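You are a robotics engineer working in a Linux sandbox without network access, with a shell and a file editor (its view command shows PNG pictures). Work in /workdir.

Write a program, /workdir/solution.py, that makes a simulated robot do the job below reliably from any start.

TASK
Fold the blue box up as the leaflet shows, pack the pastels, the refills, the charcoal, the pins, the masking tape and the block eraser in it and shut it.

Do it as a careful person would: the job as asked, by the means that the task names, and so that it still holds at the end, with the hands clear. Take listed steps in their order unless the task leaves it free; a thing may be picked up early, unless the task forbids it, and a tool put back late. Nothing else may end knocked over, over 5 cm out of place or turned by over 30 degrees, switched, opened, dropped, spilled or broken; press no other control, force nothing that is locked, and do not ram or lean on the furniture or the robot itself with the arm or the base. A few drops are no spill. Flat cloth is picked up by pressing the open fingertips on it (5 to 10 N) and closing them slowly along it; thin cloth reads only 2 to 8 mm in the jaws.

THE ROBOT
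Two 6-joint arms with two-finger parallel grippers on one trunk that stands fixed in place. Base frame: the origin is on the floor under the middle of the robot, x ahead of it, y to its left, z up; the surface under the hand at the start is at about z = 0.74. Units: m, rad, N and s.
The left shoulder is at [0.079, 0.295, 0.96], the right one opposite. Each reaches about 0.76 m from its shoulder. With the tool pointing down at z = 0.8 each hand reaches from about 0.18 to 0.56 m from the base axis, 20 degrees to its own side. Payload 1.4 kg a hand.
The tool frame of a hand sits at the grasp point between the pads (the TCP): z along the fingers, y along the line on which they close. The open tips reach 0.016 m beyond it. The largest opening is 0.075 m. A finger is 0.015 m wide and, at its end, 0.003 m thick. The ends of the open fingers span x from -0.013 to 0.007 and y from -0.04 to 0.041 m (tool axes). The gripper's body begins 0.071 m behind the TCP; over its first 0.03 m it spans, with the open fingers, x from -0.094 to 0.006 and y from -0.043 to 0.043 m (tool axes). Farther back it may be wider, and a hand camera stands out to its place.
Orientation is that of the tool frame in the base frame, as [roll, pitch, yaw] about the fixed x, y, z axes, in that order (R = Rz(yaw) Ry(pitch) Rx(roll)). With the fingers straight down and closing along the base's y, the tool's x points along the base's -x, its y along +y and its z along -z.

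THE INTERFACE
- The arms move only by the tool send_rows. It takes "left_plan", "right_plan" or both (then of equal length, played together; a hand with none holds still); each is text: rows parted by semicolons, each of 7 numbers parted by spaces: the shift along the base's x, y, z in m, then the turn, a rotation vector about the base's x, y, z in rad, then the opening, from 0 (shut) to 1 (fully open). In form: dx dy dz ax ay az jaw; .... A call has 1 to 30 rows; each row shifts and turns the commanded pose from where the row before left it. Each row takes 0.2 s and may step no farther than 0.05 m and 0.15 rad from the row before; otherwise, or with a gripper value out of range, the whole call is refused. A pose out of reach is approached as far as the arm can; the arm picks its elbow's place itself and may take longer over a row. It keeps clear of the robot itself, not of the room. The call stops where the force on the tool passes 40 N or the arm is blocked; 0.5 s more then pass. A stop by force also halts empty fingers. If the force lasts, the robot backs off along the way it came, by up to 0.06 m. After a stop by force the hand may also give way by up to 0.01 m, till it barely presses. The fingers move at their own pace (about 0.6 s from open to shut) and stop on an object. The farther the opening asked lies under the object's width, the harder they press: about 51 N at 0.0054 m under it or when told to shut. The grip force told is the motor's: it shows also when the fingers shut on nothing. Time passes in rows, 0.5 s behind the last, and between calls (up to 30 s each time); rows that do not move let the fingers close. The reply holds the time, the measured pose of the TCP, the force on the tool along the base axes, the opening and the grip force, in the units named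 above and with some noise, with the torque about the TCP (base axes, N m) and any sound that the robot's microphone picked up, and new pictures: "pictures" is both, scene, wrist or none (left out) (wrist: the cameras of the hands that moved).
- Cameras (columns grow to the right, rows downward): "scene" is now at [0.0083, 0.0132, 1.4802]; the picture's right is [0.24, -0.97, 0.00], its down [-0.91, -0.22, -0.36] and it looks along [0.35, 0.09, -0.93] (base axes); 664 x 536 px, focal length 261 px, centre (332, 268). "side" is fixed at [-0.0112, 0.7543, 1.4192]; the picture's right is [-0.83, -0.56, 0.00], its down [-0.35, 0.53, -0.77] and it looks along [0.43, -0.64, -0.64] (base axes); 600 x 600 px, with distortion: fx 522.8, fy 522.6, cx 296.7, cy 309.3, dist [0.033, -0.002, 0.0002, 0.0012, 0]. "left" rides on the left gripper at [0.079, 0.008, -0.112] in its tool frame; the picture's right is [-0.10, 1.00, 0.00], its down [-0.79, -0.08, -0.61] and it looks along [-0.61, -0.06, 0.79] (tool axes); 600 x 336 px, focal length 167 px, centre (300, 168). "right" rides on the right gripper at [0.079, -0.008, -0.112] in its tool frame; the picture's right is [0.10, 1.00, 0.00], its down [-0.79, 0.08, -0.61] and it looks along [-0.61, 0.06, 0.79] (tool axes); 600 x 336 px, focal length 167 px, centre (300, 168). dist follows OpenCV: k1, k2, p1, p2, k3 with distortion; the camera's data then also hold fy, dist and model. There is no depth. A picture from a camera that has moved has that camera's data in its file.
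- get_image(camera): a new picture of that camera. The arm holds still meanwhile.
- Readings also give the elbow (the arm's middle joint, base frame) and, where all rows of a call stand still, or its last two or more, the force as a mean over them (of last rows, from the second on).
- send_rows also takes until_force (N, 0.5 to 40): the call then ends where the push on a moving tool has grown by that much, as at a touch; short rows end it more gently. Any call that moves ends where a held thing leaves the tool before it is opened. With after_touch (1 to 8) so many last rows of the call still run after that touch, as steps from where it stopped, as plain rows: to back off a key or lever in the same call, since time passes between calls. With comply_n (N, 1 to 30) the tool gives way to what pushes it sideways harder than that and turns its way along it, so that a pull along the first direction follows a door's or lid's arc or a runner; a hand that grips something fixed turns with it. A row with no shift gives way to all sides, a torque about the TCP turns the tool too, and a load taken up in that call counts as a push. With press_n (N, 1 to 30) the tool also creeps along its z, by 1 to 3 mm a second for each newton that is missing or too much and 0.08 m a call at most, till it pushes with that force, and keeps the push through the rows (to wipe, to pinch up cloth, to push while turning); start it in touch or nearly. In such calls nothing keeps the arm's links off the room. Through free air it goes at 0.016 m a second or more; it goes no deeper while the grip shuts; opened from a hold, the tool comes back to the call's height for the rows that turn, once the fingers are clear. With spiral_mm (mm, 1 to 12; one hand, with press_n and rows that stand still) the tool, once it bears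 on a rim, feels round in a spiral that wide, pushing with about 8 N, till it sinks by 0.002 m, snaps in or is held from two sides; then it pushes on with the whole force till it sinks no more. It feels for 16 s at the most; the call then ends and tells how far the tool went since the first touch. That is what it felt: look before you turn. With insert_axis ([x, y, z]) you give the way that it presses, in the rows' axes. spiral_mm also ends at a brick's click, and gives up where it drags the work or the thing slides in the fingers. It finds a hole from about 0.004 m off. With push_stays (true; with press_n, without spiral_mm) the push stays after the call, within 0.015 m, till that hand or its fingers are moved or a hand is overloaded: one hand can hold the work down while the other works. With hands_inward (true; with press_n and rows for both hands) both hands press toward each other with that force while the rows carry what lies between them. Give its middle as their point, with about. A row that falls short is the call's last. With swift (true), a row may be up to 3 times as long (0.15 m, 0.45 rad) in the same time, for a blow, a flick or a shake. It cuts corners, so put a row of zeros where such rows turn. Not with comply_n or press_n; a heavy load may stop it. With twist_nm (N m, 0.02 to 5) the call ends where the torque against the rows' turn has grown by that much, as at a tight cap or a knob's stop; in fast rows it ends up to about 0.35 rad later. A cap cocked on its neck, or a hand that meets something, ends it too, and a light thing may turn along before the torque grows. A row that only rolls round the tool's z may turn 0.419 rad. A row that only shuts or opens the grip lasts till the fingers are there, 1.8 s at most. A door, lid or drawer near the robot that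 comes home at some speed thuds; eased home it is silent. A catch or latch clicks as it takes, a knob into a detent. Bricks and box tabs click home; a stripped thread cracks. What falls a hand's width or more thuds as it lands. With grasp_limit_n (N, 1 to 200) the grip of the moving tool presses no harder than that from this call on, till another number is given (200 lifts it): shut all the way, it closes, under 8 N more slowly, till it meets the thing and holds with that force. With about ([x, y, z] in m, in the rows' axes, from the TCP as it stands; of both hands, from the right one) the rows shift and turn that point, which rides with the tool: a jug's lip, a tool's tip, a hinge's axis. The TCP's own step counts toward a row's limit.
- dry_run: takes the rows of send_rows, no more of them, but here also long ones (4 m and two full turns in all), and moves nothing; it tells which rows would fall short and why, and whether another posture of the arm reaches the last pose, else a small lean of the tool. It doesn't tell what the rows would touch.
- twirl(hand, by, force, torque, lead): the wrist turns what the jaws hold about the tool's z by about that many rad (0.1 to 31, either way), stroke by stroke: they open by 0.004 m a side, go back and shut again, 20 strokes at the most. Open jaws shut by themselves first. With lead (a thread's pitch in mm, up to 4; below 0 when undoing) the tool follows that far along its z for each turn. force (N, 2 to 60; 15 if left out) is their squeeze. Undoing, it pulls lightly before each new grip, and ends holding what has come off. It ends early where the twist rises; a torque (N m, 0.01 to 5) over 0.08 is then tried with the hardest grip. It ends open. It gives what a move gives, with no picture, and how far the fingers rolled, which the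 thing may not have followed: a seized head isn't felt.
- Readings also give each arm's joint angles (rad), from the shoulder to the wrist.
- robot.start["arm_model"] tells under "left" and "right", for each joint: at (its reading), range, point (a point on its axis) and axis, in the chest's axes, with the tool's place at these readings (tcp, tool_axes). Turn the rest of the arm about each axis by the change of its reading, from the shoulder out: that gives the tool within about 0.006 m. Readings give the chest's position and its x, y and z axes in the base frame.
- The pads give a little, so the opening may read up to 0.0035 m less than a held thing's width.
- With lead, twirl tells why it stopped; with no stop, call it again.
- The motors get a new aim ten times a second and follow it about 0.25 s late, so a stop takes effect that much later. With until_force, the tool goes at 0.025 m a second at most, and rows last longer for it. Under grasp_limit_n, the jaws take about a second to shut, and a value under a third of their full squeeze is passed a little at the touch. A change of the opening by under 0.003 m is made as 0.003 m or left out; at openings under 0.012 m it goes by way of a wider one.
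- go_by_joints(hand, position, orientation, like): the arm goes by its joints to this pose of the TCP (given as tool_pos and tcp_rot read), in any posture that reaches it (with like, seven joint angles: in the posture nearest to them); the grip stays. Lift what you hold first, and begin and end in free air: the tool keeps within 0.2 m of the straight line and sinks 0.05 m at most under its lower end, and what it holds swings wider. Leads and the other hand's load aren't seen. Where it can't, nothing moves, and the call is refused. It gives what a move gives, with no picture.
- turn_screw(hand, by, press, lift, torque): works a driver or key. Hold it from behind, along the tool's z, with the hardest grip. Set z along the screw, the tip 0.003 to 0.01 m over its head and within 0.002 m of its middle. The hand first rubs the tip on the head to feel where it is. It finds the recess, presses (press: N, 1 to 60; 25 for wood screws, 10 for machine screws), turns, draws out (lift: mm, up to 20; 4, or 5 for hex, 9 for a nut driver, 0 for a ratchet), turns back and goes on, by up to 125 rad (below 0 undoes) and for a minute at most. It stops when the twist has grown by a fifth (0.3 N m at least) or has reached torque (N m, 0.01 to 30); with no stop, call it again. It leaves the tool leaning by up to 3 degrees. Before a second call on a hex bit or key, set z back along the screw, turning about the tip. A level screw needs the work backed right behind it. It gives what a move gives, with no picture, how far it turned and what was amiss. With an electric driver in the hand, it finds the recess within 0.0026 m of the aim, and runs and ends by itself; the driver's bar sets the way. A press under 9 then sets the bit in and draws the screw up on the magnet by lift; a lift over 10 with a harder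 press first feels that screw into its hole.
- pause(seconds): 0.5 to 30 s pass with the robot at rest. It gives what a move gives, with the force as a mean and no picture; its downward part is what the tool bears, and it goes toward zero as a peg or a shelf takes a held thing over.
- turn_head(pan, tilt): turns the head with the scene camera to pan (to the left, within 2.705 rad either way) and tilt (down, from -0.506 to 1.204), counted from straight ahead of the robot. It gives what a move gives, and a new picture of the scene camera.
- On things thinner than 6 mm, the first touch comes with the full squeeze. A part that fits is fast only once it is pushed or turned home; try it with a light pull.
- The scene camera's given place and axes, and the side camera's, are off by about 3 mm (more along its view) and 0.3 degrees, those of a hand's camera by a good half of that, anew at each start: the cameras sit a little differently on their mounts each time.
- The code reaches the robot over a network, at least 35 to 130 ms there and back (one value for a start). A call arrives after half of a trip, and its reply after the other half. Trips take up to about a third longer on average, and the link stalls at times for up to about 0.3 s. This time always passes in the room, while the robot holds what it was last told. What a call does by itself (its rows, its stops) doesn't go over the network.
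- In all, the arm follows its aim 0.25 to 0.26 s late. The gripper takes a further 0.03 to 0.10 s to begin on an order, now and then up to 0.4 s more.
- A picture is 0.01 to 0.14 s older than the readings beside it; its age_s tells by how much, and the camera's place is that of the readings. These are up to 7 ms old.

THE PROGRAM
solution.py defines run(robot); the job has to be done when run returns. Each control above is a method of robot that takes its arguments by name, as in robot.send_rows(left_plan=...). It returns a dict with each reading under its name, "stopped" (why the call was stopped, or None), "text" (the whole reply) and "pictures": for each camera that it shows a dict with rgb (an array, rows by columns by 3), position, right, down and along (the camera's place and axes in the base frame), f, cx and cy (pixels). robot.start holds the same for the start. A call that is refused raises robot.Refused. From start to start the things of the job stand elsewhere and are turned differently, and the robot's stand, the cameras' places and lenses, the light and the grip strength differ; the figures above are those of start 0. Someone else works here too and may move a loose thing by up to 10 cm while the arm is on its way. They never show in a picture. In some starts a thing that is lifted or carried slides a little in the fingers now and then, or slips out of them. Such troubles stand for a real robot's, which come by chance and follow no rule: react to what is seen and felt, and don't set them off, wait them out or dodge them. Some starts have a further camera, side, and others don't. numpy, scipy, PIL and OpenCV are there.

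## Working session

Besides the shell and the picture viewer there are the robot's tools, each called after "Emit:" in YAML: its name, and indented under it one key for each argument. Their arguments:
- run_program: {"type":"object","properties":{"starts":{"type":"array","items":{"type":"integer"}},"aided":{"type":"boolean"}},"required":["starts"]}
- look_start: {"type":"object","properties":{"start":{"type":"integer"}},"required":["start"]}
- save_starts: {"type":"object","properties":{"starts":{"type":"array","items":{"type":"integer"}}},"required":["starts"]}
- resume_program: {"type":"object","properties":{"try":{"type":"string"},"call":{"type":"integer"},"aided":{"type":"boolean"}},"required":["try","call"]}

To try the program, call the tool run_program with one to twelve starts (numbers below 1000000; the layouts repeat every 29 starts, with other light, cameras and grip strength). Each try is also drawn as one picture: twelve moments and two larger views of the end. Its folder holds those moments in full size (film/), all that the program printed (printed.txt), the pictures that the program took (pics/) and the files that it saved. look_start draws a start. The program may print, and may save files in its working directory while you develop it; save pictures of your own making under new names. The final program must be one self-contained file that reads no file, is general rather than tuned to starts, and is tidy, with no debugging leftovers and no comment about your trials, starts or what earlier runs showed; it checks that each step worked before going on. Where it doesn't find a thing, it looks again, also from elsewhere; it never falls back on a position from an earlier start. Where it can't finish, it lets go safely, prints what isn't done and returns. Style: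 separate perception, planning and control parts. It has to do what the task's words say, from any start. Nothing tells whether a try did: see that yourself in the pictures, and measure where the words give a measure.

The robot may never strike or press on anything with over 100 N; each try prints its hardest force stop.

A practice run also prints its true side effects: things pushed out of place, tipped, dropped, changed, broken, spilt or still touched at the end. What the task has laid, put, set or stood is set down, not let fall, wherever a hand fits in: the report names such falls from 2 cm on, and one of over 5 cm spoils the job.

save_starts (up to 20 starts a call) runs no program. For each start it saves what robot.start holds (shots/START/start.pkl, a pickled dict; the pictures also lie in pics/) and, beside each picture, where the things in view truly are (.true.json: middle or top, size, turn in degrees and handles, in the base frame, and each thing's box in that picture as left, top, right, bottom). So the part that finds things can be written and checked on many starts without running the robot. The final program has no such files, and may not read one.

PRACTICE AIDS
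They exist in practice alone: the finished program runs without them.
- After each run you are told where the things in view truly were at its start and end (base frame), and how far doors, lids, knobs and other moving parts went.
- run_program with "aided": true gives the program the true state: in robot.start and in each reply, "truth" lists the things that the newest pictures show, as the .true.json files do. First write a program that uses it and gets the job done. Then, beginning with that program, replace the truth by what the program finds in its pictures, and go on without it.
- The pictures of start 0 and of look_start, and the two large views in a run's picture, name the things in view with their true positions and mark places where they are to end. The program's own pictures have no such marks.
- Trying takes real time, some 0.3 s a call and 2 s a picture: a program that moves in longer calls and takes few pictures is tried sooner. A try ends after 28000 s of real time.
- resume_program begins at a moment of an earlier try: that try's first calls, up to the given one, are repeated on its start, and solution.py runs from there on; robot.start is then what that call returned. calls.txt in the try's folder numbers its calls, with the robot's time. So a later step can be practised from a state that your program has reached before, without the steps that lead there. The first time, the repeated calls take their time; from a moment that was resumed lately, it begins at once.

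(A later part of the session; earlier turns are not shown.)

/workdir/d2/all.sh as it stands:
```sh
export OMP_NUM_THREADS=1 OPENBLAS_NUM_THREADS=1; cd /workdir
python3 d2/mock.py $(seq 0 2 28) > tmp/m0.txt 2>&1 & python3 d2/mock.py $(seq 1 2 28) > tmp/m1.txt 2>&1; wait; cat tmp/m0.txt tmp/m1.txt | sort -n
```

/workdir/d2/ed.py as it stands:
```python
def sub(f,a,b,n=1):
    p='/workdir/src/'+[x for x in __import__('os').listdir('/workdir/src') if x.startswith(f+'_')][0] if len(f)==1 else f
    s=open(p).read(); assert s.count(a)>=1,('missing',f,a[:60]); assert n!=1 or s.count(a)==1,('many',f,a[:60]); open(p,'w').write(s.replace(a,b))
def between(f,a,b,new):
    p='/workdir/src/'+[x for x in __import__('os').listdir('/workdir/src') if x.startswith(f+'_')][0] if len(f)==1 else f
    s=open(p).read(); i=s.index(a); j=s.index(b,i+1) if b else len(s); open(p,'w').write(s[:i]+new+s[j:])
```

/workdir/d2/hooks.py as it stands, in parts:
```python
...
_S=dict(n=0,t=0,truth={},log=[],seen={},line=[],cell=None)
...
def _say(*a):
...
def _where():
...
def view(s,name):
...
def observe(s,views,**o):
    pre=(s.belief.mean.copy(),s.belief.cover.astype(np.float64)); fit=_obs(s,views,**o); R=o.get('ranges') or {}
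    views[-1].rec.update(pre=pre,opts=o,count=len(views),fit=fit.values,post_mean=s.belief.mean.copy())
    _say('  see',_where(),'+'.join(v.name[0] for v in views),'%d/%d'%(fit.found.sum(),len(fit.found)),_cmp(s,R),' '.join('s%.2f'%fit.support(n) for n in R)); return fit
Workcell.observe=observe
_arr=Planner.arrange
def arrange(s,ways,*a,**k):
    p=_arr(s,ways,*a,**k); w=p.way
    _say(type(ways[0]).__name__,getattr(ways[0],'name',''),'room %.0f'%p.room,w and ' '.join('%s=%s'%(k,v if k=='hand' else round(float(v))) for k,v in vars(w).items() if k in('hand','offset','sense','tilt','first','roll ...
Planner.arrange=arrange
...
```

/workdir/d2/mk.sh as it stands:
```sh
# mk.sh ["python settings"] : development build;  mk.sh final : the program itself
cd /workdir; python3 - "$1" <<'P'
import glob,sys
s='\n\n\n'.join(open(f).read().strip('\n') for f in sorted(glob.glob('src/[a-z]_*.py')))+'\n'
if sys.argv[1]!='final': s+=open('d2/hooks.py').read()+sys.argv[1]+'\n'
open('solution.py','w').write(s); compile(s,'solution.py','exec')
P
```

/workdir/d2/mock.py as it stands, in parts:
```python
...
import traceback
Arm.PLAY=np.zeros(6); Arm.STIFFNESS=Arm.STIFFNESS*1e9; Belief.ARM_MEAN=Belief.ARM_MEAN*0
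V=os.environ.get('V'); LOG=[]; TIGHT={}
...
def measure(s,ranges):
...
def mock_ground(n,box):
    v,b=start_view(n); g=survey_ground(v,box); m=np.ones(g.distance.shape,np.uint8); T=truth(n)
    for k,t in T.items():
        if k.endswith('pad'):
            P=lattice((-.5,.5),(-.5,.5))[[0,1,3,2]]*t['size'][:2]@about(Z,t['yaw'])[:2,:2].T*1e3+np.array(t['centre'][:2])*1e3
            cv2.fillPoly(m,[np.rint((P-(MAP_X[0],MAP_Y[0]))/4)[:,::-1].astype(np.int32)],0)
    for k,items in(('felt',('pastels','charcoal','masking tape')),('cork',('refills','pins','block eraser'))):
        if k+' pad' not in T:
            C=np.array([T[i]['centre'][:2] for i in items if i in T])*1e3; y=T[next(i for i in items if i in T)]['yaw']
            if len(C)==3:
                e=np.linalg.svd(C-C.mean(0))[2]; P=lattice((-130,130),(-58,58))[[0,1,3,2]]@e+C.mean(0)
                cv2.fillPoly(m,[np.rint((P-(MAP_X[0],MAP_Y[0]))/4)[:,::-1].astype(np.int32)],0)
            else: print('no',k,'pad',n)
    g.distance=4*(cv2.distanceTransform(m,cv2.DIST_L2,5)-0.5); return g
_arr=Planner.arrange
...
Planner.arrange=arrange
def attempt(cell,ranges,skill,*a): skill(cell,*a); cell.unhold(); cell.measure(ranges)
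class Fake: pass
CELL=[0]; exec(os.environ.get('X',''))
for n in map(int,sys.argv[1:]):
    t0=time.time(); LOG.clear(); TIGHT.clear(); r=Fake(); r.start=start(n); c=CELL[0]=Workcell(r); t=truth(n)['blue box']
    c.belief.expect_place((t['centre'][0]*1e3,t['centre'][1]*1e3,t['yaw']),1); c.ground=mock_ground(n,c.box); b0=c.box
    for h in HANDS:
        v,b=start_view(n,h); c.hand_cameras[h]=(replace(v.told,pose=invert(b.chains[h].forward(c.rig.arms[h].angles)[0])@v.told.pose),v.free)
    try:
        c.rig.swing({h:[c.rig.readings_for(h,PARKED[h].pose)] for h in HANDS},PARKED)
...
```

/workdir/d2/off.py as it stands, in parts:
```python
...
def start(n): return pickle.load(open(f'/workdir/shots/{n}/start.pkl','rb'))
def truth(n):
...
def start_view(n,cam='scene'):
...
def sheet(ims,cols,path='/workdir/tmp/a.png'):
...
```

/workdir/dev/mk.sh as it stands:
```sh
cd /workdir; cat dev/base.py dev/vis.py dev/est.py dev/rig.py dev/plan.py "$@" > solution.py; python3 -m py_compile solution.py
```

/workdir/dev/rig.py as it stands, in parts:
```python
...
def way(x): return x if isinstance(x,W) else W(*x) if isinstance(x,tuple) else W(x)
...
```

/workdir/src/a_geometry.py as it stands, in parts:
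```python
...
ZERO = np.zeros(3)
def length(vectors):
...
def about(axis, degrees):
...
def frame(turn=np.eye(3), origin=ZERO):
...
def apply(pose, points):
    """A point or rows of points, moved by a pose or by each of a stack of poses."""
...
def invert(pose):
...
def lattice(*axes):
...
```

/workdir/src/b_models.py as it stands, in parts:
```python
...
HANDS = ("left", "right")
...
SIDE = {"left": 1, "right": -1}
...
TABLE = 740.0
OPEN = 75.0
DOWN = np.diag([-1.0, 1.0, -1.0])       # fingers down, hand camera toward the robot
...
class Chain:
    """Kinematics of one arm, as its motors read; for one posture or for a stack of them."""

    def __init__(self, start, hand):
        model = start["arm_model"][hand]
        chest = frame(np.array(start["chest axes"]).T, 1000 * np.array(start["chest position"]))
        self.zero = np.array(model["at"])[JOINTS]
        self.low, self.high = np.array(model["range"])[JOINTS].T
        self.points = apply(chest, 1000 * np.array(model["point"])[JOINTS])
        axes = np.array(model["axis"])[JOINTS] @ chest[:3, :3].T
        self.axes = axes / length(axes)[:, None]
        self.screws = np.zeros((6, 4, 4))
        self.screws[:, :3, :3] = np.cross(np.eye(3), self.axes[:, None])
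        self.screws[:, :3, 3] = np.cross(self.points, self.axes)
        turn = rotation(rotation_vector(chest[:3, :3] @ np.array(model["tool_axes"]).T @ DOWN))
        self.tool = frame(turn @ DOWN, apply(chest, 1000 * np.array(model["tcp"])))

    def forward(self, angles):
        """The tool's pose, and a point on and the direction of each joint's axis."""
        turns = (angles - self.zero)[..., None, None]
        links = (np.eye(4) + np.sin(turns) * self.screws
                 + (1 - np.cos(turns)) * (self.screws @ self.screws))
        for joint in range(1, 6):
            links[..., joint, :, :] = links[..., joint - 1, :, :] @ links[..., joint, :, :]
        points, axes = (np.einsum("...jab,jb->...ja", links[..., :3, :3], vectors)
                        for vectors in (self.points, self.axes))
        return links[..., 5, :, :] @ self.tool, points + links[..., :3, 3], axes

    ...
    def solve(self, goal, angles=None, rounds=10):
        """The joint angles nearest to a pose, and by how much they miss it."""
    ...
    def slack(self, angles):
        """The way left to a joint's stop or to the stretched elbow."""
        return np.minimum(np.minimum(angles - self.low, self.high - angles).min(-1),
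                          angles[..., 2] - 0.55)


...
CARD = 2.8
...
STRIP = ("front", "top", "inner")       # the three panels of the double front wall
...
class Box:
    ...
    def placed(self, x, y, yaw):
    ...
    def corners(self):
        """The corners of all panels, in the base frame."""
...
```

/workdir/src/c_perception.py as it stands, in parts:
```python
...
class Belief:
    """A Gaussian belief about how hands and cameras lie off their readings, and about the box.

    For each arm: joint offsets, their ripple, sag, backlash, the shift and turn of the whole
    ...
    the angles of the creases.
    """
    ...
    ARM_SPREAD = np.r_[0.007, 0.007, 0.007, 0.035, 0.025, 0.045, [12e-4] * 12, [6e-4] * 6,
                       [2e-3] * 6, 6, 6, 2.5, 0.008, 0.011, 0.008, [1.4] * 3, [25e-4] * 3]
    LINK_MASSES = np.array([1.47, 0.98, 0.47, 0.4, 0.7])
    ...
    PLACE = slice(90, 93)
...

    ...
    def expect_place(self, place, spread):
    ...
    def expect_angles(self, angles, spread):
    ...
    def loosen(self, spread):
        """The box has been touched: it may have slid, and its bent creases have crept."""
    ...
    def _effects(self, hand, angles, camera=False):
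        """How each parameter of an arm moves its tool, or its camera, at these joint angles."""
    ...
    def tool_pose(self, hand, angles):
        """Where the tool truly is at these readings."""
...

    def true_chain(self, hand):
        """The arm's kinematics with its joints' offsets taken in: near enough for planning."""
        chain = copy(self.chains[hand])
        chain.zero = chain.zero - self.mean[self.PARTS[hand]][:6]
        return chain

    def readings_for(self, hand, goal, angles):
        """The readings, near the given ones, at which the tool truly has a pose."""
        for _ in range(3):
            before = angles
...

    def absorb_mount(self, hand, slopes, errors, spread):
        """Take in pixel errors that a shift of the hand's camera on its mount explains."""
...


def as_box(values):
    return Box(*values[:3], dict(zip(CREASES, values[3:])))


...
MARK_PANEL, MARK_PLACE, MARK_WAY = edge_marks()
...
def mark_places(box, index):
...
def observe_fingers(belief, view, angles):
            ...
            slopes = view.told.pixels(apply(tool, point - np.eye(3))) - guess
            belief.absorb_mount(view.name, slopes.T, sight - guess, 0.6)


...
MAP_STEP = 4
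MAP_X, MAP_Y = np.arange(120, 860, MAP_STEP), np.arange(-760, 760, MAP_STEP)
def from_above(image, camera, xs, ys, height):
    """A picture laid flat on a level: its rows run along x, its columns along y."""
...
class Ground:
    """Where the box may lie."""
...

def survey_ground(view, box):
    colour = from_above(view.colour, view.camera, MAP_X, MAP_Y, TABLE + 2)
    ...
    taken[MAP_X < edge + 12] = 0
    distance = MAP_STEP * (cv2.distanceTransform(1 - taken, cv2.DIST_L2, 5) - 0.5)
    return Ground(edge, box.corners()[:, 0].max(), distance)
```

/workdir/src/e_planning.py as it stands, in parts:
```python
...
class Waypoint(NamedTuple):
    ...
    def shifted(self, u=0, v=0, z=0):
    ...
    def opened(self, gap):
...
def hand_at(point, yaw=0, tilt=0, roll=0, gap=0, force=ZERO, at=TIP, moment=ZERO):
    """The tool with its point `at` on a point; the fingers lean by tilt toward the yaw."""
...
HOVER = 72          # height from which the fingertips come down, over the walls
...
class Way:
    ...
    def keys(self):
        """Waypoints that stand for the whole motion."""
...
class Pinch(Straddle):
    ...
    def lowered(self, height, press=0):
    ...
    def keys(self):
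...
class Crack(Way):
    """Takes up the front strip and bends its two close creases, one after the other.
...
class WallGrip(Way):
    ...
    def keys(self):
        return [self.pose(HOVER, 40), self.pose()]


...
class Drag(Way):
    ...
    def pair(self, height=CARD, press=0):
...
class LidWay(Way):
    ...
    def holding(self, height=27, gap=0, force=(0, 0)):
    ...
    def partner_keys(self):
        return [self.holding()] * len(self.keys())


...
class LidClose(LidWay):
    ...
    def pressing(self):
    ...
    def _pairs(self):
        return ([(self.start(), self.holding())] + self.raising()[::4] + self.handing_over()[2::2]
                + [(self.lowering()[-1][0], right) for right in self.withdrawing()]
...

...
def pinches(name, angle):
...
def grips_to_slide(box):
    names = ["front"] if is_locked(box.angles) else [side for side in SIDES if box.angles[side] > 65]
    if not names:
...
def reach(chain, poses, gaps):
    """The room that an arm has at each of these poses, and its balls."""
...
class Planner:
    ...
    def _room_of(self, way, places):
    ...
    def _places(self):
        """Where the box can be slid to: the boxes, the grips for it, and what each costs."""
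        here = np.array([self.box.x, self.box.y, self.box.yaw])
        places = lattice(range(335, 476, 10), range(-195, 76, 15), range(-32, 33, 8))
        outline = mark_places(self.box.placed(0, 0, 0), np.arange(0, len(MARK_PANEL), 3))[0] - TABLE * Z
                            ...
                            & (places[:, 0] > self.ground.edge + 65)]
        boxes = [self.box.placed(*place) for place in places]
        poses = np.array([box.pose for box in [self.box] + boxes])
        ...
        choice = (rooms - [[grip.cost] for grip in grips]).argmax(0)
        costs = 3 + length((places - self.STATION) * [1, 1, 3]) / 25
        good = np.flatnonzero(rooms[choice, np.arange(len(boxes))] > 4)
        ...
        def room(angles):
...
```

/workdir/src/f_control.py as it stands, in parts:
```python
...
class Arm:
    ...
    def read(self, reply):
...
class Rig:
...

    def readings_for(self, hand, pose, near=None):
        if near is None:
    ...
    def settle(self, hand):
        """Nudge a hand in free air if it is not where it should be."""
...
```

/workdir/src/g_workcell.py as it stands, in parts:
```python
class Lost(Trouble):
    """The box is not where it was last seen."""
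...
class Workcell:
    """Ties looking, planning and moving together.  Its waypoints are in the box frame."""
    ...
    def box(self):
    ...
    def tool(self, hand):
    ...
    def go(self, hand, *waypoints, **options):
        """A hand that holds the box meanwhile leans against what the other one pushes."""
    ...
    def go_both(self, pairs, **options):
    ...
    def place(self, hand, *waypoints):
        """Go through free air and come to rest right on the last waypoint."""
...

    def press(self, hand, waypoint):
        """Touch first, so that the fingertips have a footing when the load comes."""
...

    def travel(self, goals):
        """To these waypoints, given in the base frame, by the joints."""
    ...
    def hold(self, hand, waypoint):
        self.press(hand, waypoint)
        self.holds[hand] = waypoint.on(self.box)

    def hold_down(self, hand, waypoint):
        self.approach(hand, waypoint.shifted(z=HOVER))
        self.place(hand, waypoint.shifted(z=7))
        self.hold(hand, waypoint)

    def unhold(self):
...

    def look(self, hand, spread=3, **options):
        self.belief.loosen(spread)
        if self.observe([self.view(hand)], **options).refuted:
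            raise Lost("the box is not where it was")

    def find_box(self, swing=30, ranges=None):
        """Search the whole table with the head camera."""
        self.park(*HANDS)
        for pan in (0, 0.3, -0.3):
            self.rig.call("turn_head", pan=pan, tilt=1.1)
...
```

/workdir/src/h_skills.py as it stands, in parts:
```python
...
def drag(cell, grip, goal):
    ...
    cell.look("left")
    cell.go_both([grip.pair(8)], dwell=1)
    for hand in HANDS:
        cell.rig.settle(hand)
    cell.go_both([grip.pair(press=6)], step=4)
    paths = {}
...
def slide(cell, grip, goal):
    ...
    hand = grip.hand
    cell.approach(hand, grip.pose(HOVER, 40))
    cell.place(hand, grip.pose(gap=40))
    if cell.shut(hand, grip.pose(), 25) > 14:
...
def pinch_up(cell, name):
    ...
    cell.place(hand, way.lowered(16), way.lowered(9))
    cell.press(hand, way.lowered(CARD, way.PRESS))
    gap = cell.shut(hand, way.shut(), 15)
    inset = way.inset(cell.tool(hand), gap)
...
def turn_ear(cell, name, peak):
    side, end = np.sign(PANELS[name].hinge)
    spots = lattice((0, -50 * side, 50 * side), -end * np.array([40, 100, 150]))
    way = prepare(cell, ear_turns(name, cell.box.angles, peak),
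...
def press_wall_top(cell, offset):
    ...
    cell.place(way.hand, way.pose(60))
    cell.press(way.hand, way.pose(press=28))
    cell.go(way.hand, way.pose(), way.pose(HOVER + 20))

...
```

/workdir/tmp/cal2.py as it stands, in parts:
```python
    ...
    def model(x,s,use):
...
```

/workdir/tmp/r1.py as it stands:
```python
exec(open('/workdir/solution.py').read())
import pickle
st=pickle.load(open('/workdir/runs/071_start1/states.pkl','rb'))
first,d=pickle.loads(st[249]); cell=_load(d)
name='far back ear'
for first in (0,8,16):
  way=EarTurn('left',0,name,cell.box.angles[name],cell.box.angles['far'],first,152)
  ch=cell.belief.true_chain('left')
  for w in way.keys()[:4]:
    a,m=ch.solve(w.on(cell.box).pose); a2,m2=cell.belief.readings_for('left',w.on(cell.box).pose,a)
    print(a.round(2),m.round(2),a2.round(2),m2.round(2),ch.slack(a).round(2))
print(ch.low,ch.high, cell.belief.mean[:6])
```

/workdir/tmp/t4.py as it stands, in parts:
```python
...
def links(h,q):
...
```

View /workdir/tmp/w.png

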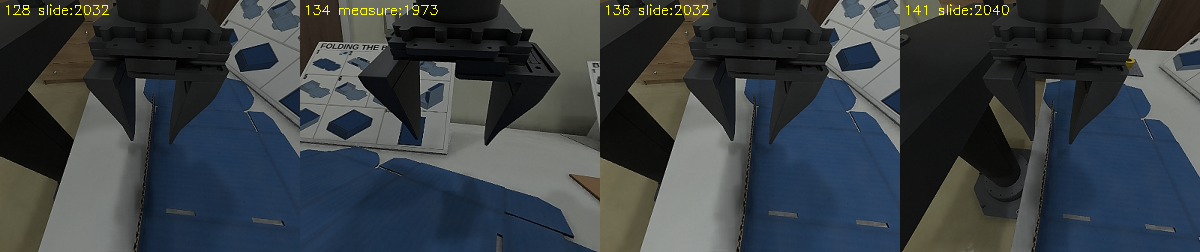

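```bash
cd /workdir; export OMP_NUM_THREADS=1 OPENBLAS_NUM_THREADS=1; cat > tmp/e.py <<'P'
exec(open('/workdir/d2/ed.py').read())
sub('b','''        self.tool = frame(turn @ DOWN, apply(chest, 1000 * np.array(model["tcp"])))
''','''        self.tool = frame(turn @ DOWN, apply(chest, 1000 * np.array(model["tcp"])))
        self.base = np.eye(4)
''')
sub('b','''        for joint in range(1, 6):
            links[''','''        links[..., 0, :, :] = self.base @ links[..., 0, :, :]
        for joint in range(1, 6):
            links[''')
sub('b','angles[..., 2] - 0.55)','angles[..., 2] - 0.58)')
between('c','    def true_chain','    def readings_for','''    def true_chain(self, hand):
        """The arm's kinematics as they truly are in a working posture: near enough for planning."""
        chain = copy(self.chains[hand])
        chain.zero = chain.zero - self.mean[self.PARTS[hand]][:6]
        working = chain.solve(frame(DOWN, (450, 50 * SIDE[hand], TABLE + 50)))[0]
        chain.base = self.tool_pose(hand, working) @ invert(chain.forward(working)[0])
        return chain

''')
between('c','    def absorb_mount','def as_box','''    def _update(self, link, values, spread):
        cover = link @ self.cover @ link.T + spread ** 2 * np.eye(len(values))
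        gain = np.linalg.solve(cover, link @ self.cover).T
        self.mean = self.mean + gain @ (values - link @ self.mean)
        self.cover = self.cover - gain @ cover @ gain.T

    def absorb_mount(self, hand, slopes, errors):
        """Take in pixel errors that a shift of the hand's camera on its mount explains."""
        link = np.zeros((len(errors), len(self.mean)))
        link[:, self.PARTS[hand].stop - 6:self.PARTS[hand].stop - 3] = slopes
        self._update(link, errors, 0.6)

    def absorb_touch(self, hand, angles, at, height):
        """Take in the height that a point of the tool has at these readings."""
        pose, lift = self.tool_pose(hand, angles), self.PARTS[hand].start + 32
        link = np.zeros((1, len(self.mean)))
        link[0, self.PARTS[hand]] = np.r_[Z, np.cross(pose[:3, :3] @ at, Z)] @ self._effects(hand, angles)
        self.cover[lift, lift] += 1.5 ** 2
        self._update(link, link @ self.mean + height - apply(pose, at)[2], 1.0)


''')
sub('c','sight - guess, 0.6)','sight - guess)')
sub('c','[1.4] * 3, [25e-4] * 3]','1.8, 1.4, 2.2, [25e-4] * 3]')
sub('c','''    return fit




def locate_box''','''    return fit


def locate_box''')
between('g','    def press(','    def travel','''    def touch(self, hand, waypoint):
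        """Feel for the surface under a waypoint, which tells how high the fingertips truly are."""
        arm, height = self.rig.arms[hand], TABLE + apply(waypoint.pose, waypoint.at)[2]
        for _ in range(3):
            self.go(hand, waypoint.shifted(z=-5), step=5, dwell=1)
            short = apply(self.rig.tool(hand), waypoint.at)[2] - (height - 5)
            self.belief.absorb_touch(hand, arm.angles, waypoint.at, height - 0.25 * max(short, 0))
            arm.goal = None
            if short > 2:
                break

    def shut(self, hand, waypoint, force):
        """The gap at which the fingers come to rest."""
        arm = self.rig.arms[hand]
        self.go(hand, waypoint, sudden=True, dwell=4, grasp_limit_n=force)
        before = np.inf
        while 12 < arm.gap < before - 0.7:
            before = arm.gap
            self.go(hand, waypoint, dwell=1)
        return arm.gap

    def release(self, hand, waypoint, *onward):
        least = min(self.rig.arms[hand].gap + 7, OPEN)
        self.go(hand, *(w.opened(max(w.gap, least)) for w in (waypoint,) * 3 + onward),
                sudden=True, grasp_limit_n=200)

''')
sub('g','''        self.press(hand, waypoint)
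        self.holds[hand]''','''        self.go(hand, waypoint, step=4)
        self.holds[hand]''')
sub('g','''        self.place(hand, waypoint.shifted(z=7))
''','''        self.place(hand, waypoint.shifted(z=7))
        self.touch(hand, waypoint)
''')
between('g','    def look(','    def find_box','''    def look(self, hand, spread=3, **options):
        views = [self.view(hand)]
        self.belief.loosen(spread)
        if self.observe(views, **options).refuted:
            self.belief.loosen(12)
            if self.observe(views, reaches=(28, 16, 8, 3)).refuted:
                raise Lost("the box is not where it was")

''')
sub('h','''    cell.go_both([grip.pair(8)], dwell=1)
    for hand in HANDS:
        cell.rig.settle(hand)
''','''    for hand, pressing in zip(HANDS, grip.pair()):
        cell.place(hand, pressing.shifted(z=7))
        cell.touch(hand, pressing)
''')
sub('h','''    cell.press(hand, way.lowered(CARD, way.PRESS))
''','''    cell.touch(hand, way.lowered(CARD))
    cell.go(hand, way.lowered(CARD, way.PRESS), step=4)
''')
sub('h','''    cell.press(way.hand, way.pose(press=28))
''','''    cell.go(way.hand, way.pose(49), way.pose(49), way.pose(press=28), step=4)
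''')
sub('h','grip.pose(HOVER, 40))','grip.pose(HOVER, 48))')
sub('h','cell.place(hand, grip.pose(gap=40))','cell.place(hand, grip.pose(gap=48))')
sub('e','[self.pose(HOVER, 40), self.pose()]','[self.pose(HOVER, 48), self.pose()]')
sub('e','if box.angles[side] > 65]','if box.angles[side] > 72]')
P
python3 tmp/e.py; cat >> d2/hooks.py <<'P'
_abt=Belief.absorb_touch
def absorb_touch(s,hand,angles,at,height):
    a=apply(s.tool_pose(hand,angles),at)[2]-height; _abt(s,hand,angles,at,height); _say('  touch',_where(),hand[0],'%.1f -> %.1f'%(a,apply(s.tool_pose(hand,angles),at)[2]-height),'mount',s.mean[s.PARTS[hand]][-6:-3].round(1),'F %.0f'%_S['F'][hand][2])
Belief.absorb_touch=absorb_touch
P
bash d2/mk.sh "AID=True" && echo ok; python3 tmp/r1.py 2>&1 | sed "s/^/ /" | tail -3
cat > tmp/it.py <<'P'
exec(open('/workdir/d2/off.py').read())
N=['pastels','refills','charcoal','pins','masking tape','block eraser']
for n in range(29):
    T=truth(n); print(n,' '.join('%s(%.0f,%.0f|%.0f)'%(k[:3],T[k]['centre'][0]*1e3,T[k]['centre'][1]*1e3,T[k]['yaw']) if k in T else k[:3]+'-' for k in N))
print(sorted(set(k for n in range(29) for k in truth(n) if 'blue box' not in k)))
P
python3 tmp/it.py
```

```text
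ok
   File "<string>", line 151, in jacobian
   File "<string>", line 143, in forward
 AttributeError: 'Chain' object has no attribute 'base'
0 pas(371,411|-77) ref(540,-273|94) cha(455,424|-87) pin(455,-273|84) mas(539,437|-78) blo(370,-273|93)
1 pas(514,290|92) ref(359,-353|174) cha(429,293|82) pin(344,-437|164) mas(344,295|91) blo(329,-520|173)
2 pas(520,209|96) ref(479,-407|-174) cha(435,207|86) pin(481,-492|176) mas(350,204|95) blo(484,-577|-175)
3 pas(402,311|-100) ref(380,-385|-81) cha(484,291|-110) pin(465,-378|-91) mas(567,271|-101) blo(550,-371|-82)
4 pas(333,230|-92) ref(463,-474|-85) cha(417,222|-102) pin(548,-472|-95) mas(502,214|-93) blo(633,-470|-86)
5 pas(598,316|93) ref(484,-518|32) cha(513,318|83) pin(444,-443|22) mas(428,320|92) blo(404,-368|31)
6 pas(505,389|85) ref(486,-366|68) cha(421,402|75) pin(410,-328|58) mas(337,416|84) blo(333,-291|67)
7 pas(578,291|76) ref(314,-414|-84) cha(498,317|66) pin(399,-411|-94) mas(417,343|75) blo(484,-408|-85)
8 pas(442,316|-68) ref(335,-362|-89) cha(523,342|-78) pin(419,-366|-99) mas(603,368|-69) blo(504,-370|-90)
9 pas(444,441|-86) ref(426,-267|-82) cha(529,440|-96) pin(511,-261|-92) mas(614,439|-87) blo(596,-254|-83)
10 pas(362,369|-64) ref(410,-303|-89) cha(441,400|-74) pin(495,-307|-99) mas(520,431|-65) blo(580,-311|-90)
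11 pas(335,273|-92) ref(307,-390|-79) cha(420,265|-102) pin(392,-380|-89) mas(504,256|-93) blo(476,-370|-80)
12 pas(398,354|-83) ref(422,-255|-165) cha(483,359|-93) pin(439,-338|-175) mas(568,364|-84) blo(456,-421|-166)
13 pas(472,266|94) ref(271,-377|-87) cha(387,266|84) pin(356,-379|-97) mas(302,265|93) blo(441,-381|-88)
14 pas(650,409|94) ref(379,-250|-91) cha(565,409|84) pin(464,-258|-101) mas(480,410|93) blo(549,-266|-92)
15 pas(296,383|-89) ref(513,-319|-76) cha(381,378|-99) pin(597,-304|-86) mas(466,373|-90) blo(681,-289|-77)
16 pas(431,383|-84) ref(592,-382|81) cha(516,386|-94) pin(509,-364|71) mas(601,389|-85) blo(427,-345|80)
17 pas(414,355|-94) ref(405,-332|138) cha(499,342|-104) pin(343,-391|127) mas(583,330|-95) blo(281,-450|137)
18 pas(379,394|-85) ref(408,-298|-77) cha(464,396|-95) pin(492,-285|-87) mas(549,398|-86) blo(576,-272|-78)
19 pas(467,422|-89) ref(438,-275|-70) cha(552,418|-99) pin(519,-251|-80) mas(637,414|-90) blo(601,-227|-71)
20 pas(450,408|104) ref(430,-321|77) cha(366,394|94) pin(348,-295|67) mas(282,380|103) blo(267,-270|76)
21 pas(340,435|-110) ref(597,-295|91) cha(418,401|-120) pin(512,-291|81) mas(496,366|-111) blo(427,-287|90)
22 pas(509,404|-108) ref(446,-318|-82) cha(588,373|-118) pin(531,-312|-92) mas(667,341|-109) blo(616,-306|-83)
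23 pas(297,326|-86) ref(337,-394|-95) cha(382,326|-96) pin(421,-408|-105) mas(467,327|-87) blo(505,-422|-96)
24 pas(437,319|-79) ref(508,-483|55) cha(521,328|-89) pin(442,-430|45) mas(606,338|-80) blo(375,-377|54)
25 pas(511,247|-99) ref(317,-465|-101) cha(594,228|-109) pin(400,-487|-111) mas(677,209|-100) blo(482,-508|-102)
26 pas(433,326|96) ref(447,-374|-104) cha(348,323|86) pin(528,-400|-114) mas(263,320|95) blo(608,-427|-105)
27 pas(503,459|-117) ref(351,-376|-4) cha(576,414|-127) pin(362,-291|-14) mas(648,370|-118) blo(374,-207|-5)
28 pas(330,211|-60) ref(343,-480|-67) cha(407,248|-70) pin(423,-452|-77) mas(483,285|-61) blo(503,-424|-68)
['big round button', 'block eraser', 'charcoal', 'cork pad', 'felt pad', 'handset back shell', 'masking tape', 'pastels', 'pins', 'refills', 'rocker button', 'square button']
```

```bash
cd /workdir; export OMP_NUM_THREADS=1 OPENBLAS_NUM_THREADS=1; cat > tmp/e.py <<'P'
exec(open('/workdir/d2/ed.py').read())
sub('b','''        self.base = np.eye(4)
''','')
sub('b','''for one posture or for a stack of them."""
''','''for one posture or for a stack of them."""
    base = np.eye(4)
''')
P
python3 tmp/e.py; bash d2/mk.sh "AID=True" && echo ok; python3 tmp/r1.py 2>&1 | head -4
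cat > tmp/v.py <<'P'
exec(open('/workdir/d2/off.py').read())
L=[x for x in pickle.load(open('/workdir/runs/071_start4/log.pkl','rb')) if x['name']=='scene'][0]
L2=[x for x in pickle.load(open('/workdir/runs/071_start1/log.pkl','rb')) if x['name']=='scene'][0]
sheet([cv2.resize(x['pic']['rgb'][:330,:,::-1],None,fx=1.8,fy=1.8,interpolation=cv2.INTER_CUBIC) for x in(L,L2)],1)
print(json.dumps([truth(0)[k] for k in('pastels','pins','masking tape','felt pad') if k in truth(0)]))
st=start(0); ch=Chain(st,'left')
for yaw in(0,60,90,110):
  for tilt in(0,10,20,30):
    r=np.arange(450,720,4.); P=np.array([(lambda w:frame(origin=(60+x,300,752))@frame(about(Y,-tilt))@w.pose)(hand_at(ZERO,yaw)) for x in r]); room=reach(ch,P,50)[0]
    print(yaw,tilt,[r[room>k].max() for k in(-10,0,10)],end=' | ')
  print()
P
python3 tmp/v.py
```

```text
ok
[ 0.64  1.33  0.29  1.54  1.56 -0.97] 24.41 [ 0.64  1.35  0.25  1.54  1.56 -0.97] 18.2 -0.29
[ 0.64  1.3   0.58  1.32  1.56 -0.97] 0.0 [ 0.64  1.3   0.58  1.32  1.56 -0.97] 0.0 0.0
[0.64 1.23 0.5  1.48 1.56 0.57] 0.0 [0.64 1.23 0.5  1.47 1.56 0.57] 0.0 -0.08
[ 0.65  1.24  0.69  1.27  1.56 -0.96] 0.01 [ 0.65  1.24  0.69  1.26  1.56 -0.97] 0.0 0.11
[{"name": "pastels", "centre": [0.371, 0.411, 0.753], "size": [0.072, 0.04, 0.017], "yaw": -77.0, "tilt": 0, "foot_top_z": [0.745, 0.762], "box": [399, 70, 454, 113]}, {"name": "pins", "centre": [0.455, -0.273, 0.753], "size": [0.04, 0.04, 0.017], "yaw": 84.0, "tilt": 0, "foot_top_z": [0.745, 0.762], "box": [123, 167, 145, 182]}, {"name": "masking tape", "centre": [0.539, 0.437, 0.754], "size": [0.041, 0.041, 0.018], "yaw": -78.0, "tilt": 0, "foot_top_z": [0.745, 0.763], "box": [406, 157, 430, 176]}]
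0 0 [np.float64(486.0), np.float64(482.0), np.float64(478.0)] | 0 10 [np.float64(530.0), np.float64(526.0), np.float64(522.0)] | 0 20 [np.float64(574.0), np.float64(574.0), np.float64(570.0)] | 0 30 [np.float64(618.0), np.float64(618.0), np.float64(614.0)] | 
60 0 [np.float64(506.0), np.float64(502.0), np.float64(498.0)] | 60 10 [np.float64(550.0), np.float64(546.0), np.float64(542.0)] | 60 20 [np.float64(594.0), np.float64(590.0), np.float64(590.0)] | 60 30 [np.float64(638.0), np.float64(634.0), np.float64(630.0)] | 
90 0 [np.float64(526.0), np.float64(522.0), np.float64(518.0)] | 90 10 [np.float64(570.0), np.float64(566.0), np.float64(566.0)] | 90 20 [np.float64(614.0), np.float64(610.0), np.float64(610.0)] | 90 30 [np.float64(654.0), np.float64(654.0), np.float64(650.0)] | 
110 0 [np.float64(542.0), np.float64(538.0), np.float64(534.0)] | 110 10 [np.float64(586.0), np.float64(582.0), np.float64(578.0)] | 110 20 [np.float64(630.0), np.float64(626.0), np.float64(622.0)] | 110 30 [np.float64(670.0), np.float64(666.0), np.float64(662.0)] | 
```

View /workdir/tmp/a.png

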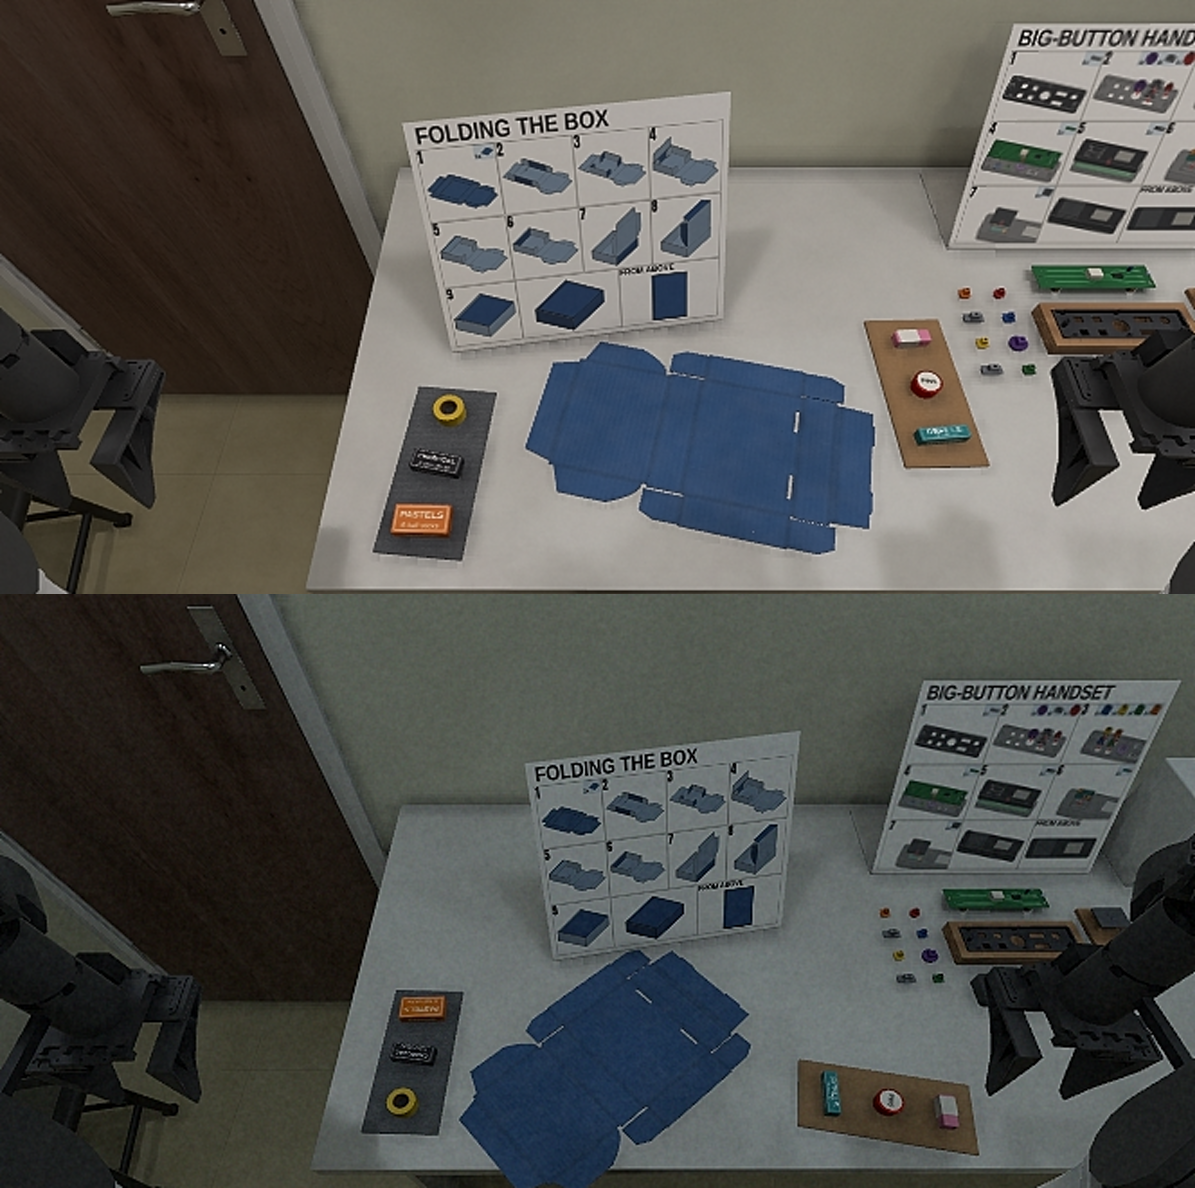

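```bash
cd /workdir; export OMP_NUM_THREADS=1 OPENBLAS_NUM_THREADS=1; python3 - <<'P'
s=open('d2/mock.py').read()
s=s.replace("; Belief.ARM_MEAN=Belief.ARM_MEAN*0","")
s=s.replace("def attempt(cell,ranges,skill,*a): skill(cell,*a); cell.unhold(); cell.measure(ranges)","""def attempt(cell,ranges,skill,*a):
    skill(cell,*a); cell.unhold()
    if skill is tuck_strip: cell.belief.expect_angles(dict(zip(STRIP,(89.5,80,99))),1); cell.rig.clicks=2
    cell.measure(ranges); return True
Workcell.touch=lambda s,h,w:s.go(h,w)
_shut=Workcell.shut
def shut(s,h,w,f): _shut(s,h,w,f); n=traceback.extract_stack()[-2].name; return dict(pinch_up=46,crack_strip=3).get(n,9)
Workcell.shut=shut
Crack.bend=staticmethod(lambda t:30)""")
open('d2/mock.py','w').write(s)
P
cat d2/all.sh; time bash d2/all.sh 2>&1 | cut -c1-230
```

```text
export OMP_NUM_THREADS=1 OPENBLAS_NUM_THREADS=1; cd /workdir
python3 d2/mock.py $(seq 0 2 28) > tmp/m0.txt 2>&1 & python3 d2/mock.py $(seq 1 2 28) > tmp/m1.txt 2>&1; wait; cat tmp/m0.txt tmp/m1.txt | sort -n
0 (448,-8,14) Pinch n>395,30,24; EarTu ffe>375,-30,0; Pinch nw>405,-30,0 |  | 292 calls 772s cpu 27
1 (463,-62,42) Pinch n>375,-105,0; EarTu fbe>375,-90,8; Sweep nw>375,-75,0; Pinch f>375,-90,0 |  | 298 calls 785s cpu 37
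2 (443,-150,36) Pinch f>355,-180,24; EarTu nbe>345,-180,-24; EarTu fbe!1; Crack >335,-165,0; Pinch nw>415,-180,16; LidCl >375,-75,0 | turn_ear:95 joint 2 turn_ear:96 joint 2 turn_ear:97 joint 0 turn_ear:98 arms -0 turn_ear:99 arms
3 (386,-85,-24) EarTu fbe>375,-75,8; Sweep nw>375,-75,-8 |  | 282 calls 762s cpu 30
4 (455,-202,-13) EarTu nbe>375,-150,-32; EarTu fbe!6; Crack >355,-150,8; Pinch nw>415,-165,16; Pinch f>335,-165,8; LidLi >375,-120,0 | turn_ear:96 arms 11 | 299 calls 791s cpu 42
5 (441,-107,6) Pinch f>365,-75,0 |  | 277 calls 741s cpu 18
6 (444,-31,-11) Pinch n>365,-30,-16; Crack >355,-30,8; Pinch nw>365,-75,0 |  | 289 calls 768s cpu 38
7 (463,-107,12) Pinch n>375,-75,-8; EarTu fbe>375,-75,8; Sweep nw>375,-75,-8 | raise_back_wall:74 joint 0 hold_front_wall:168 joint 0 | 291 calls 778s cpu 39
8 (389,-69,-10) EarTu fbe>375,-75,8; Sweep nw>375,-75,-8 |  | 282 calls 754s cpu 31
9 (511,50,4) Pinch n>395,0,-32; EarTu nfe>375,-15,8; Pinch nw>405,-30,0 |  | 289 calls 763s cpu 30
10 (499,-8,2) Pinch n>405,-30,-32; EarTu nfe>375,-60,8; Pinch nw>405,-30,0 | raise_back_wall:74 joint 0 hold_front_wall:168 joint 0 | 293 calls 787s cpu 26
11 (442,-112,6) Pinch f>365,-105,0; EarTu fbe>345,-120,8; Pinch nw>355,-105,0; Sweep f>375,-120,0 |  | 292 calls 770s cpu 35
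12 (494,-7,9) Pinch n!-99; TROUBLE raise the near side wall the arms have no room for it |  | 1 calls 4s cpu 0
13 (424,-102,-13) Pinch f>375,-105,0; EarTu fbe>345,-120,8; Pinch nw>365,-105,0; Pinch f>365,-120,0 |  | 296 calls 786s cpu 26
14 (481,11,3) Pinch n>405,60,24; Pinch i>375,15,16; Pinch nw>405,-30,0 |  | 292 calls 771s cpu 24
15 (461,-35,5) Pinch n>375,-75,-8; EarTu fbe>375,-75,8; Sweep nw>375,-75,-8 |  | 291 calls 777s cpu 45
16 (465,-56,-19) Pinch n>365,-75,-8; EarTu fbe>375,-75,8; Sweep nw>375,-75,-8 |  | 291 calls 778s cpu 49
17 (427,-32,-19) Pinch f>365,-75,0 | raise_back_wall:74 joint 0 hold_front_wall:168 joint 0 | 275 calls 734s cpu 20
18 (495,-1,18) Pinch n>395,-30,-32; EarTu nfe>375,-45,8; Pinch nw>405,-30,0 |  | 293 calls 780s cpu 29
19 (486,36,4) Pinch n>385,-30,-32; EarTu nfe>395,0,8; Crack >375,-30,8; Pinch nw>415,0,0 | raise_back_wall:74 joint 0 hold_front_wall:168 joint 0 | 296 calls 787s cpu 33
20 (469,44,-13) Pinch n>375,-45,-16; Pinch i>385,-30,0 | raise_back_wall:74 joint 0 hold_front_wall:168 joint 0 | 288 calls 765s cpu 23
21 (445,-19,13) Pinch n>365,-15,-16; Crack >355,-45,8; Pinch nw>365,-75,0 |  | 289 calls 757s cpu 33
22 (435,-14,-5) Pinch n>365,-60,-8; Crack >365,-75,8; Pinch nw>365,-75,0 |  | 289 calls 756s cpu 40
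23 (426,-134,4) EarTu nbe>375,-60,-16; EarTu fbe>375,-75,8; Sweep nw>375,-75,-8 |  | 287 calls 767s cpu 42
24 (503,-121,17) Pinch n>405,-75,-24; EarTu fbe>375,-75,8; Pinch nw>455,-75,16; LidCl >375,-75,0 |  | 298 calls 790s cpu 34
25 (453,-115,-3) Pinch f>365,-90,0; EarTu fbe>375,-75,8; Sweep nw>365,-90,0 |  | 287 calls 756s cpu 34
26 (392,-101,-8) EarTu fbe>375,-75,8; Sweep nw>375,-75,-8 |  | 282 calls 747s cpu 30
27 (437,67,-6) Pinch f>335,30,0; Pinch i>345,45,16; EarTu nbe>375,30,-8; Crack >335,45,16; Crack !9; Pinch nw>385,-60,8 |  | 300 calls 801s cpu 36
28 (415,-186,-5) EarTu nbe>355,-150,-24; EarTu fbe!5; Crack >375,-180,0; Pinch fw>375,-165,8; Pinch f>375,-165,16; LidLi >375,-135,0 | fold_ear:47 joint 0 | 301 calls 800s cpu 29
real	7m38.371s
user	14m49.895s
sys	0m5.045s
```

```bash
cd /workdir; export OMP_NUM_THREADS=1 OPENBLAS_NUM_THREADS=1; cat > tmp/l12.py <<'P'
import sys; sys.argv=['x']; exec(open('/workdir/d2/mock.py').read())
n=12; r=Fake(); r.start=start(n); c=CELL[0]=Workcell(r); t=truth(n)['blue box']
c.belief.expect_place((t['centre'][0]*1e3,t['centre'][1]*1e3,t['yaw']),1); g=c.ground=mock_ground(n,c.box)
print(g.edge,g.limit); P=c.planner; B,G,C=P._places(); print([(b.x,b.y,b.yaw) for b in B])
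v,b=start_view(n); im=from_above(v.colour,v.camera,MAP_X,MAP_Y,742); im=np.clip(im*220,0,255).astype(np.uint8)[...,::-1].copy(); im[g.distance<1]=(0,0,255)
sheet([cv2.resize(im[::-1,::-1],None,fx=3,fy=3)],1)
places=lattice(range(335,476,10),range(-195,76,15),range(-48,49,8)); poses=np.array([c.box.placed(*p).pose for p in places])
outline=mark_places(c.box.placed(0,0,0),np.arange(0,len(MARK_PANEL),3))[0]-TABLE*Z
gr=g.room(apply(poses,outline)).min(1); pr=np.max([P._room_of(w,poses)[0] for w in pinches('near',0)],axis=0)
print('now',g.room(apply(c.box.pose,outline)).min())
for k in np.argsort(-np.minimum(gr,pr))[:12]: print(places[k],gr[k].round(),pr[k].round())
P
python3 tmp/l12.py
```

```text
296.0 651.0439085811576
[(np.float64(455.0), np.float64(-15.0), np.float64(8.0)), (np.float64(475.0), np.float64(-15.0), np.float64(0.0))]
now 2.0
[365.  30.  40.] 28.0 24.0
[365.  15.  40.] 33.0 24.0
[395.  45.  48.] 24.0 25.0
[415.  15.  48.] 33.0 23.0
[465.  15.  48.] 22.0 28.0
[445.  15.  48.] 22.0 28.0
[455.  15.  48.] 22.0 28.0
[455.   0.  40.] 22.0 28.0
[385.  15.  40.] 24.0 21.0
[385.   0. -40.] 23.0 21.0
[415.  30.  48.] 21.0 26.0
[385.  45.  48.] 29.0 20.0
```

View /workdir/tmp/a.png

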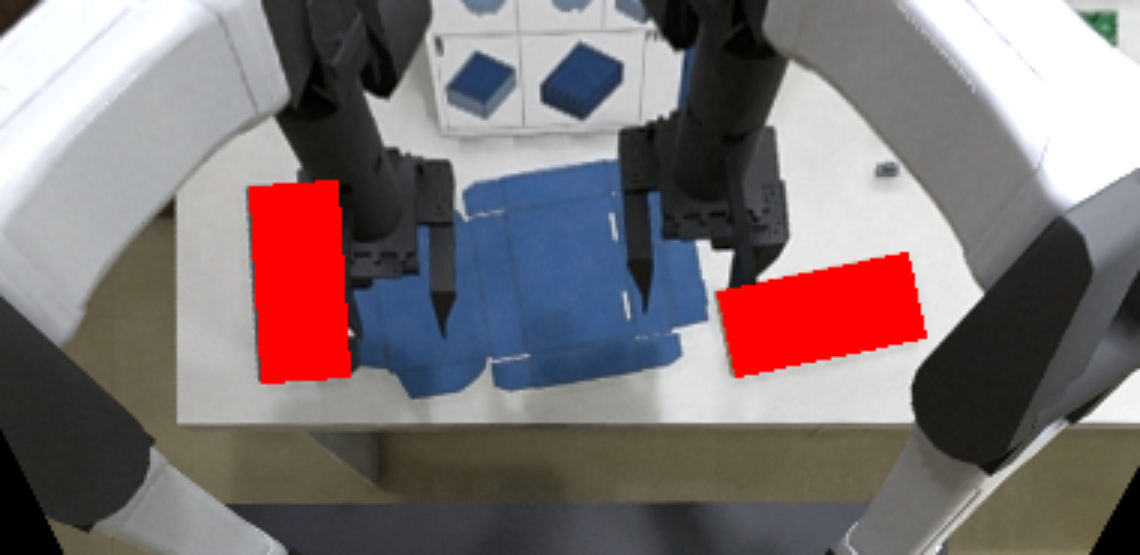

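```bash
cd /workdir; export OMP_NUM_THREADS=1 OPENBLAS_NUM_THREADS=1; cat > tmp/e.py <<'P'
exec(open('/workdir/d2/ed.py').read())
between('e','''        places = lattice(range(335, 476, 10)''','''        boxes = [self.box.placed(*place)''','''        places = lattice(range(335, 476, 10), range(-195, 76, 15), range(-40, 41, 8))
        places = places[places[:, 0] > self.ground.edge + 65]
        outline = mark_places(self.box.placed(0, 0, 0), np.arange(0, len(MARK_PANEL), 3))[0] - TABLE * Z
        outline = outline[outline[:, 2] < 24]
        least = min(10, self.ground.room(apply(self.box.pose, outline)).min())
        tight = np.zeros(len(places))
        for share in (1, 0.5, 0.25, 0.75, 0.12):
            poses = np.array([self.box.placed(*(here + share * (place - here))).pose for place in places])
            points = apply(poses.reshape(-1, 4, 4), outline)
            tight = np.maximum(tight, (10 if share == 1 else least) - self.ground.room(points).min(1))
            keep = (tight < 10) & (points[..., 0].max(1) < self.ground.limit + 5)
            places, tight = places[keep], tight[keep]
''')
sub('e','costs = 3 + length((places','costs = 3 + 1.2 * tight + length((places')
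sub('c','''    distance = MAP_STEP * (cv2.distanceTransform(1 - taken, cv2.DIST_L2, 5) - 0.5)
    return Ground(edge, box.corners()[:, 0].max(), distance)''','''    return Ground(edge, box.corners()[:, 0].max(), signed_distance(taken))''')
sub('c','''def survey_ground(''','''def signed_distance(taken):
    outside, inside = (cv2.distanceTransform(mask, cv2.DIST_L2, 5) for mask in (1 - taken, taken))
    return MAP_STEP * (outside - inside + taken - 0.5)


def survey_ground(''')
sub('h','''    spots = lattice((0, -50 * side, 50 * side), -end * np.array([40, 100, 150]))''','''    spots = lattice((0, -50 * side, 50 * side), (40, 100, 150, 200) if end < 0 else (-40, -100, -150, 170, 220))''')
sub('e','''        return [self.holding()] * len(self.keys())''','''        return [self.holding(HOVER + 12, 35)] + [self.holding()] * (len(self.keys()) - 1)''')
sub('e','[(self.start(), self.holding())]','[(self.start(), self.holding(HOVER + 12, 35))]')
P
python3 tmp/e.py; sed -i 's/g.distance=4\*(cv2.distanceTransform(m,cv2.DIST_L2,5)-0.5)/g.distance=signed_distance(1-m)/' d2/mock.py
(python3 d2/mock.py 12 2 3 > tmp/m0.txt 2>&1 & python3 d2/mock.py 4 28 27 7 > tmp/m1.txt 2>&1; wait); cat tmp/m0.txt tmp/m1.txt | cut -c1-260
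```

```text
12 (494,-7,9) Pinch n>395,-15,-32; EarTu nfe>405,-15,8; Crack >365,-30,8; Pinch nw>405,-30,0 | raise_back_wall:74 joint 0 hold_front_wall:168 joint 0 | 294 calls 777s cpu 29
2 (443,-150,36) Pinch f>355,-180,24; EarTu nbe>375,-165,0; Pinch nw>415,-180,16; LidCl >375,-75,0 |  | 292 calls 780s cpu 37
3 (386,-85,-24) EarTu fbe>375,-75,8; Sweep nw>375,-75,-8 |  | 282 calls 762s cpu 38
4 (455,-202,-13) EarTu fbe>375,-150,0; Pinch nw>415,-165,16; Pinch f>335,-165,8; LidLi >375,-120,0 |  | 294 calls 769s cpu 45
28 (415,-186,-5) Pinch nw>425,-150,16; Pinch f>375,-180,16; LidLi >375,-135,0 |  | 289 calls 760s cpu 22
27 (437,67,-6) Pinch f>335,30,0; Pinch i>345,45,16; EarTu nbe>375,30,-8; Crack >335,45,16; Crack !9; Pinch nw>385,-60,8 |  | 300 calls 801s cpu 43
7 (463,-107,12) Pinch n>375,-75,-8; EarTu fbe>375,-75,8; Sweep nw>375,-75,-8 | raise_back_wall:74 joint 0 hold_front_wall:168 joint 0 | 293 calls 785s cpu 51
```

```bash
cd /workdir; bash d2/mk.sh "AID=True" && echo ok
```

```text
ok
```

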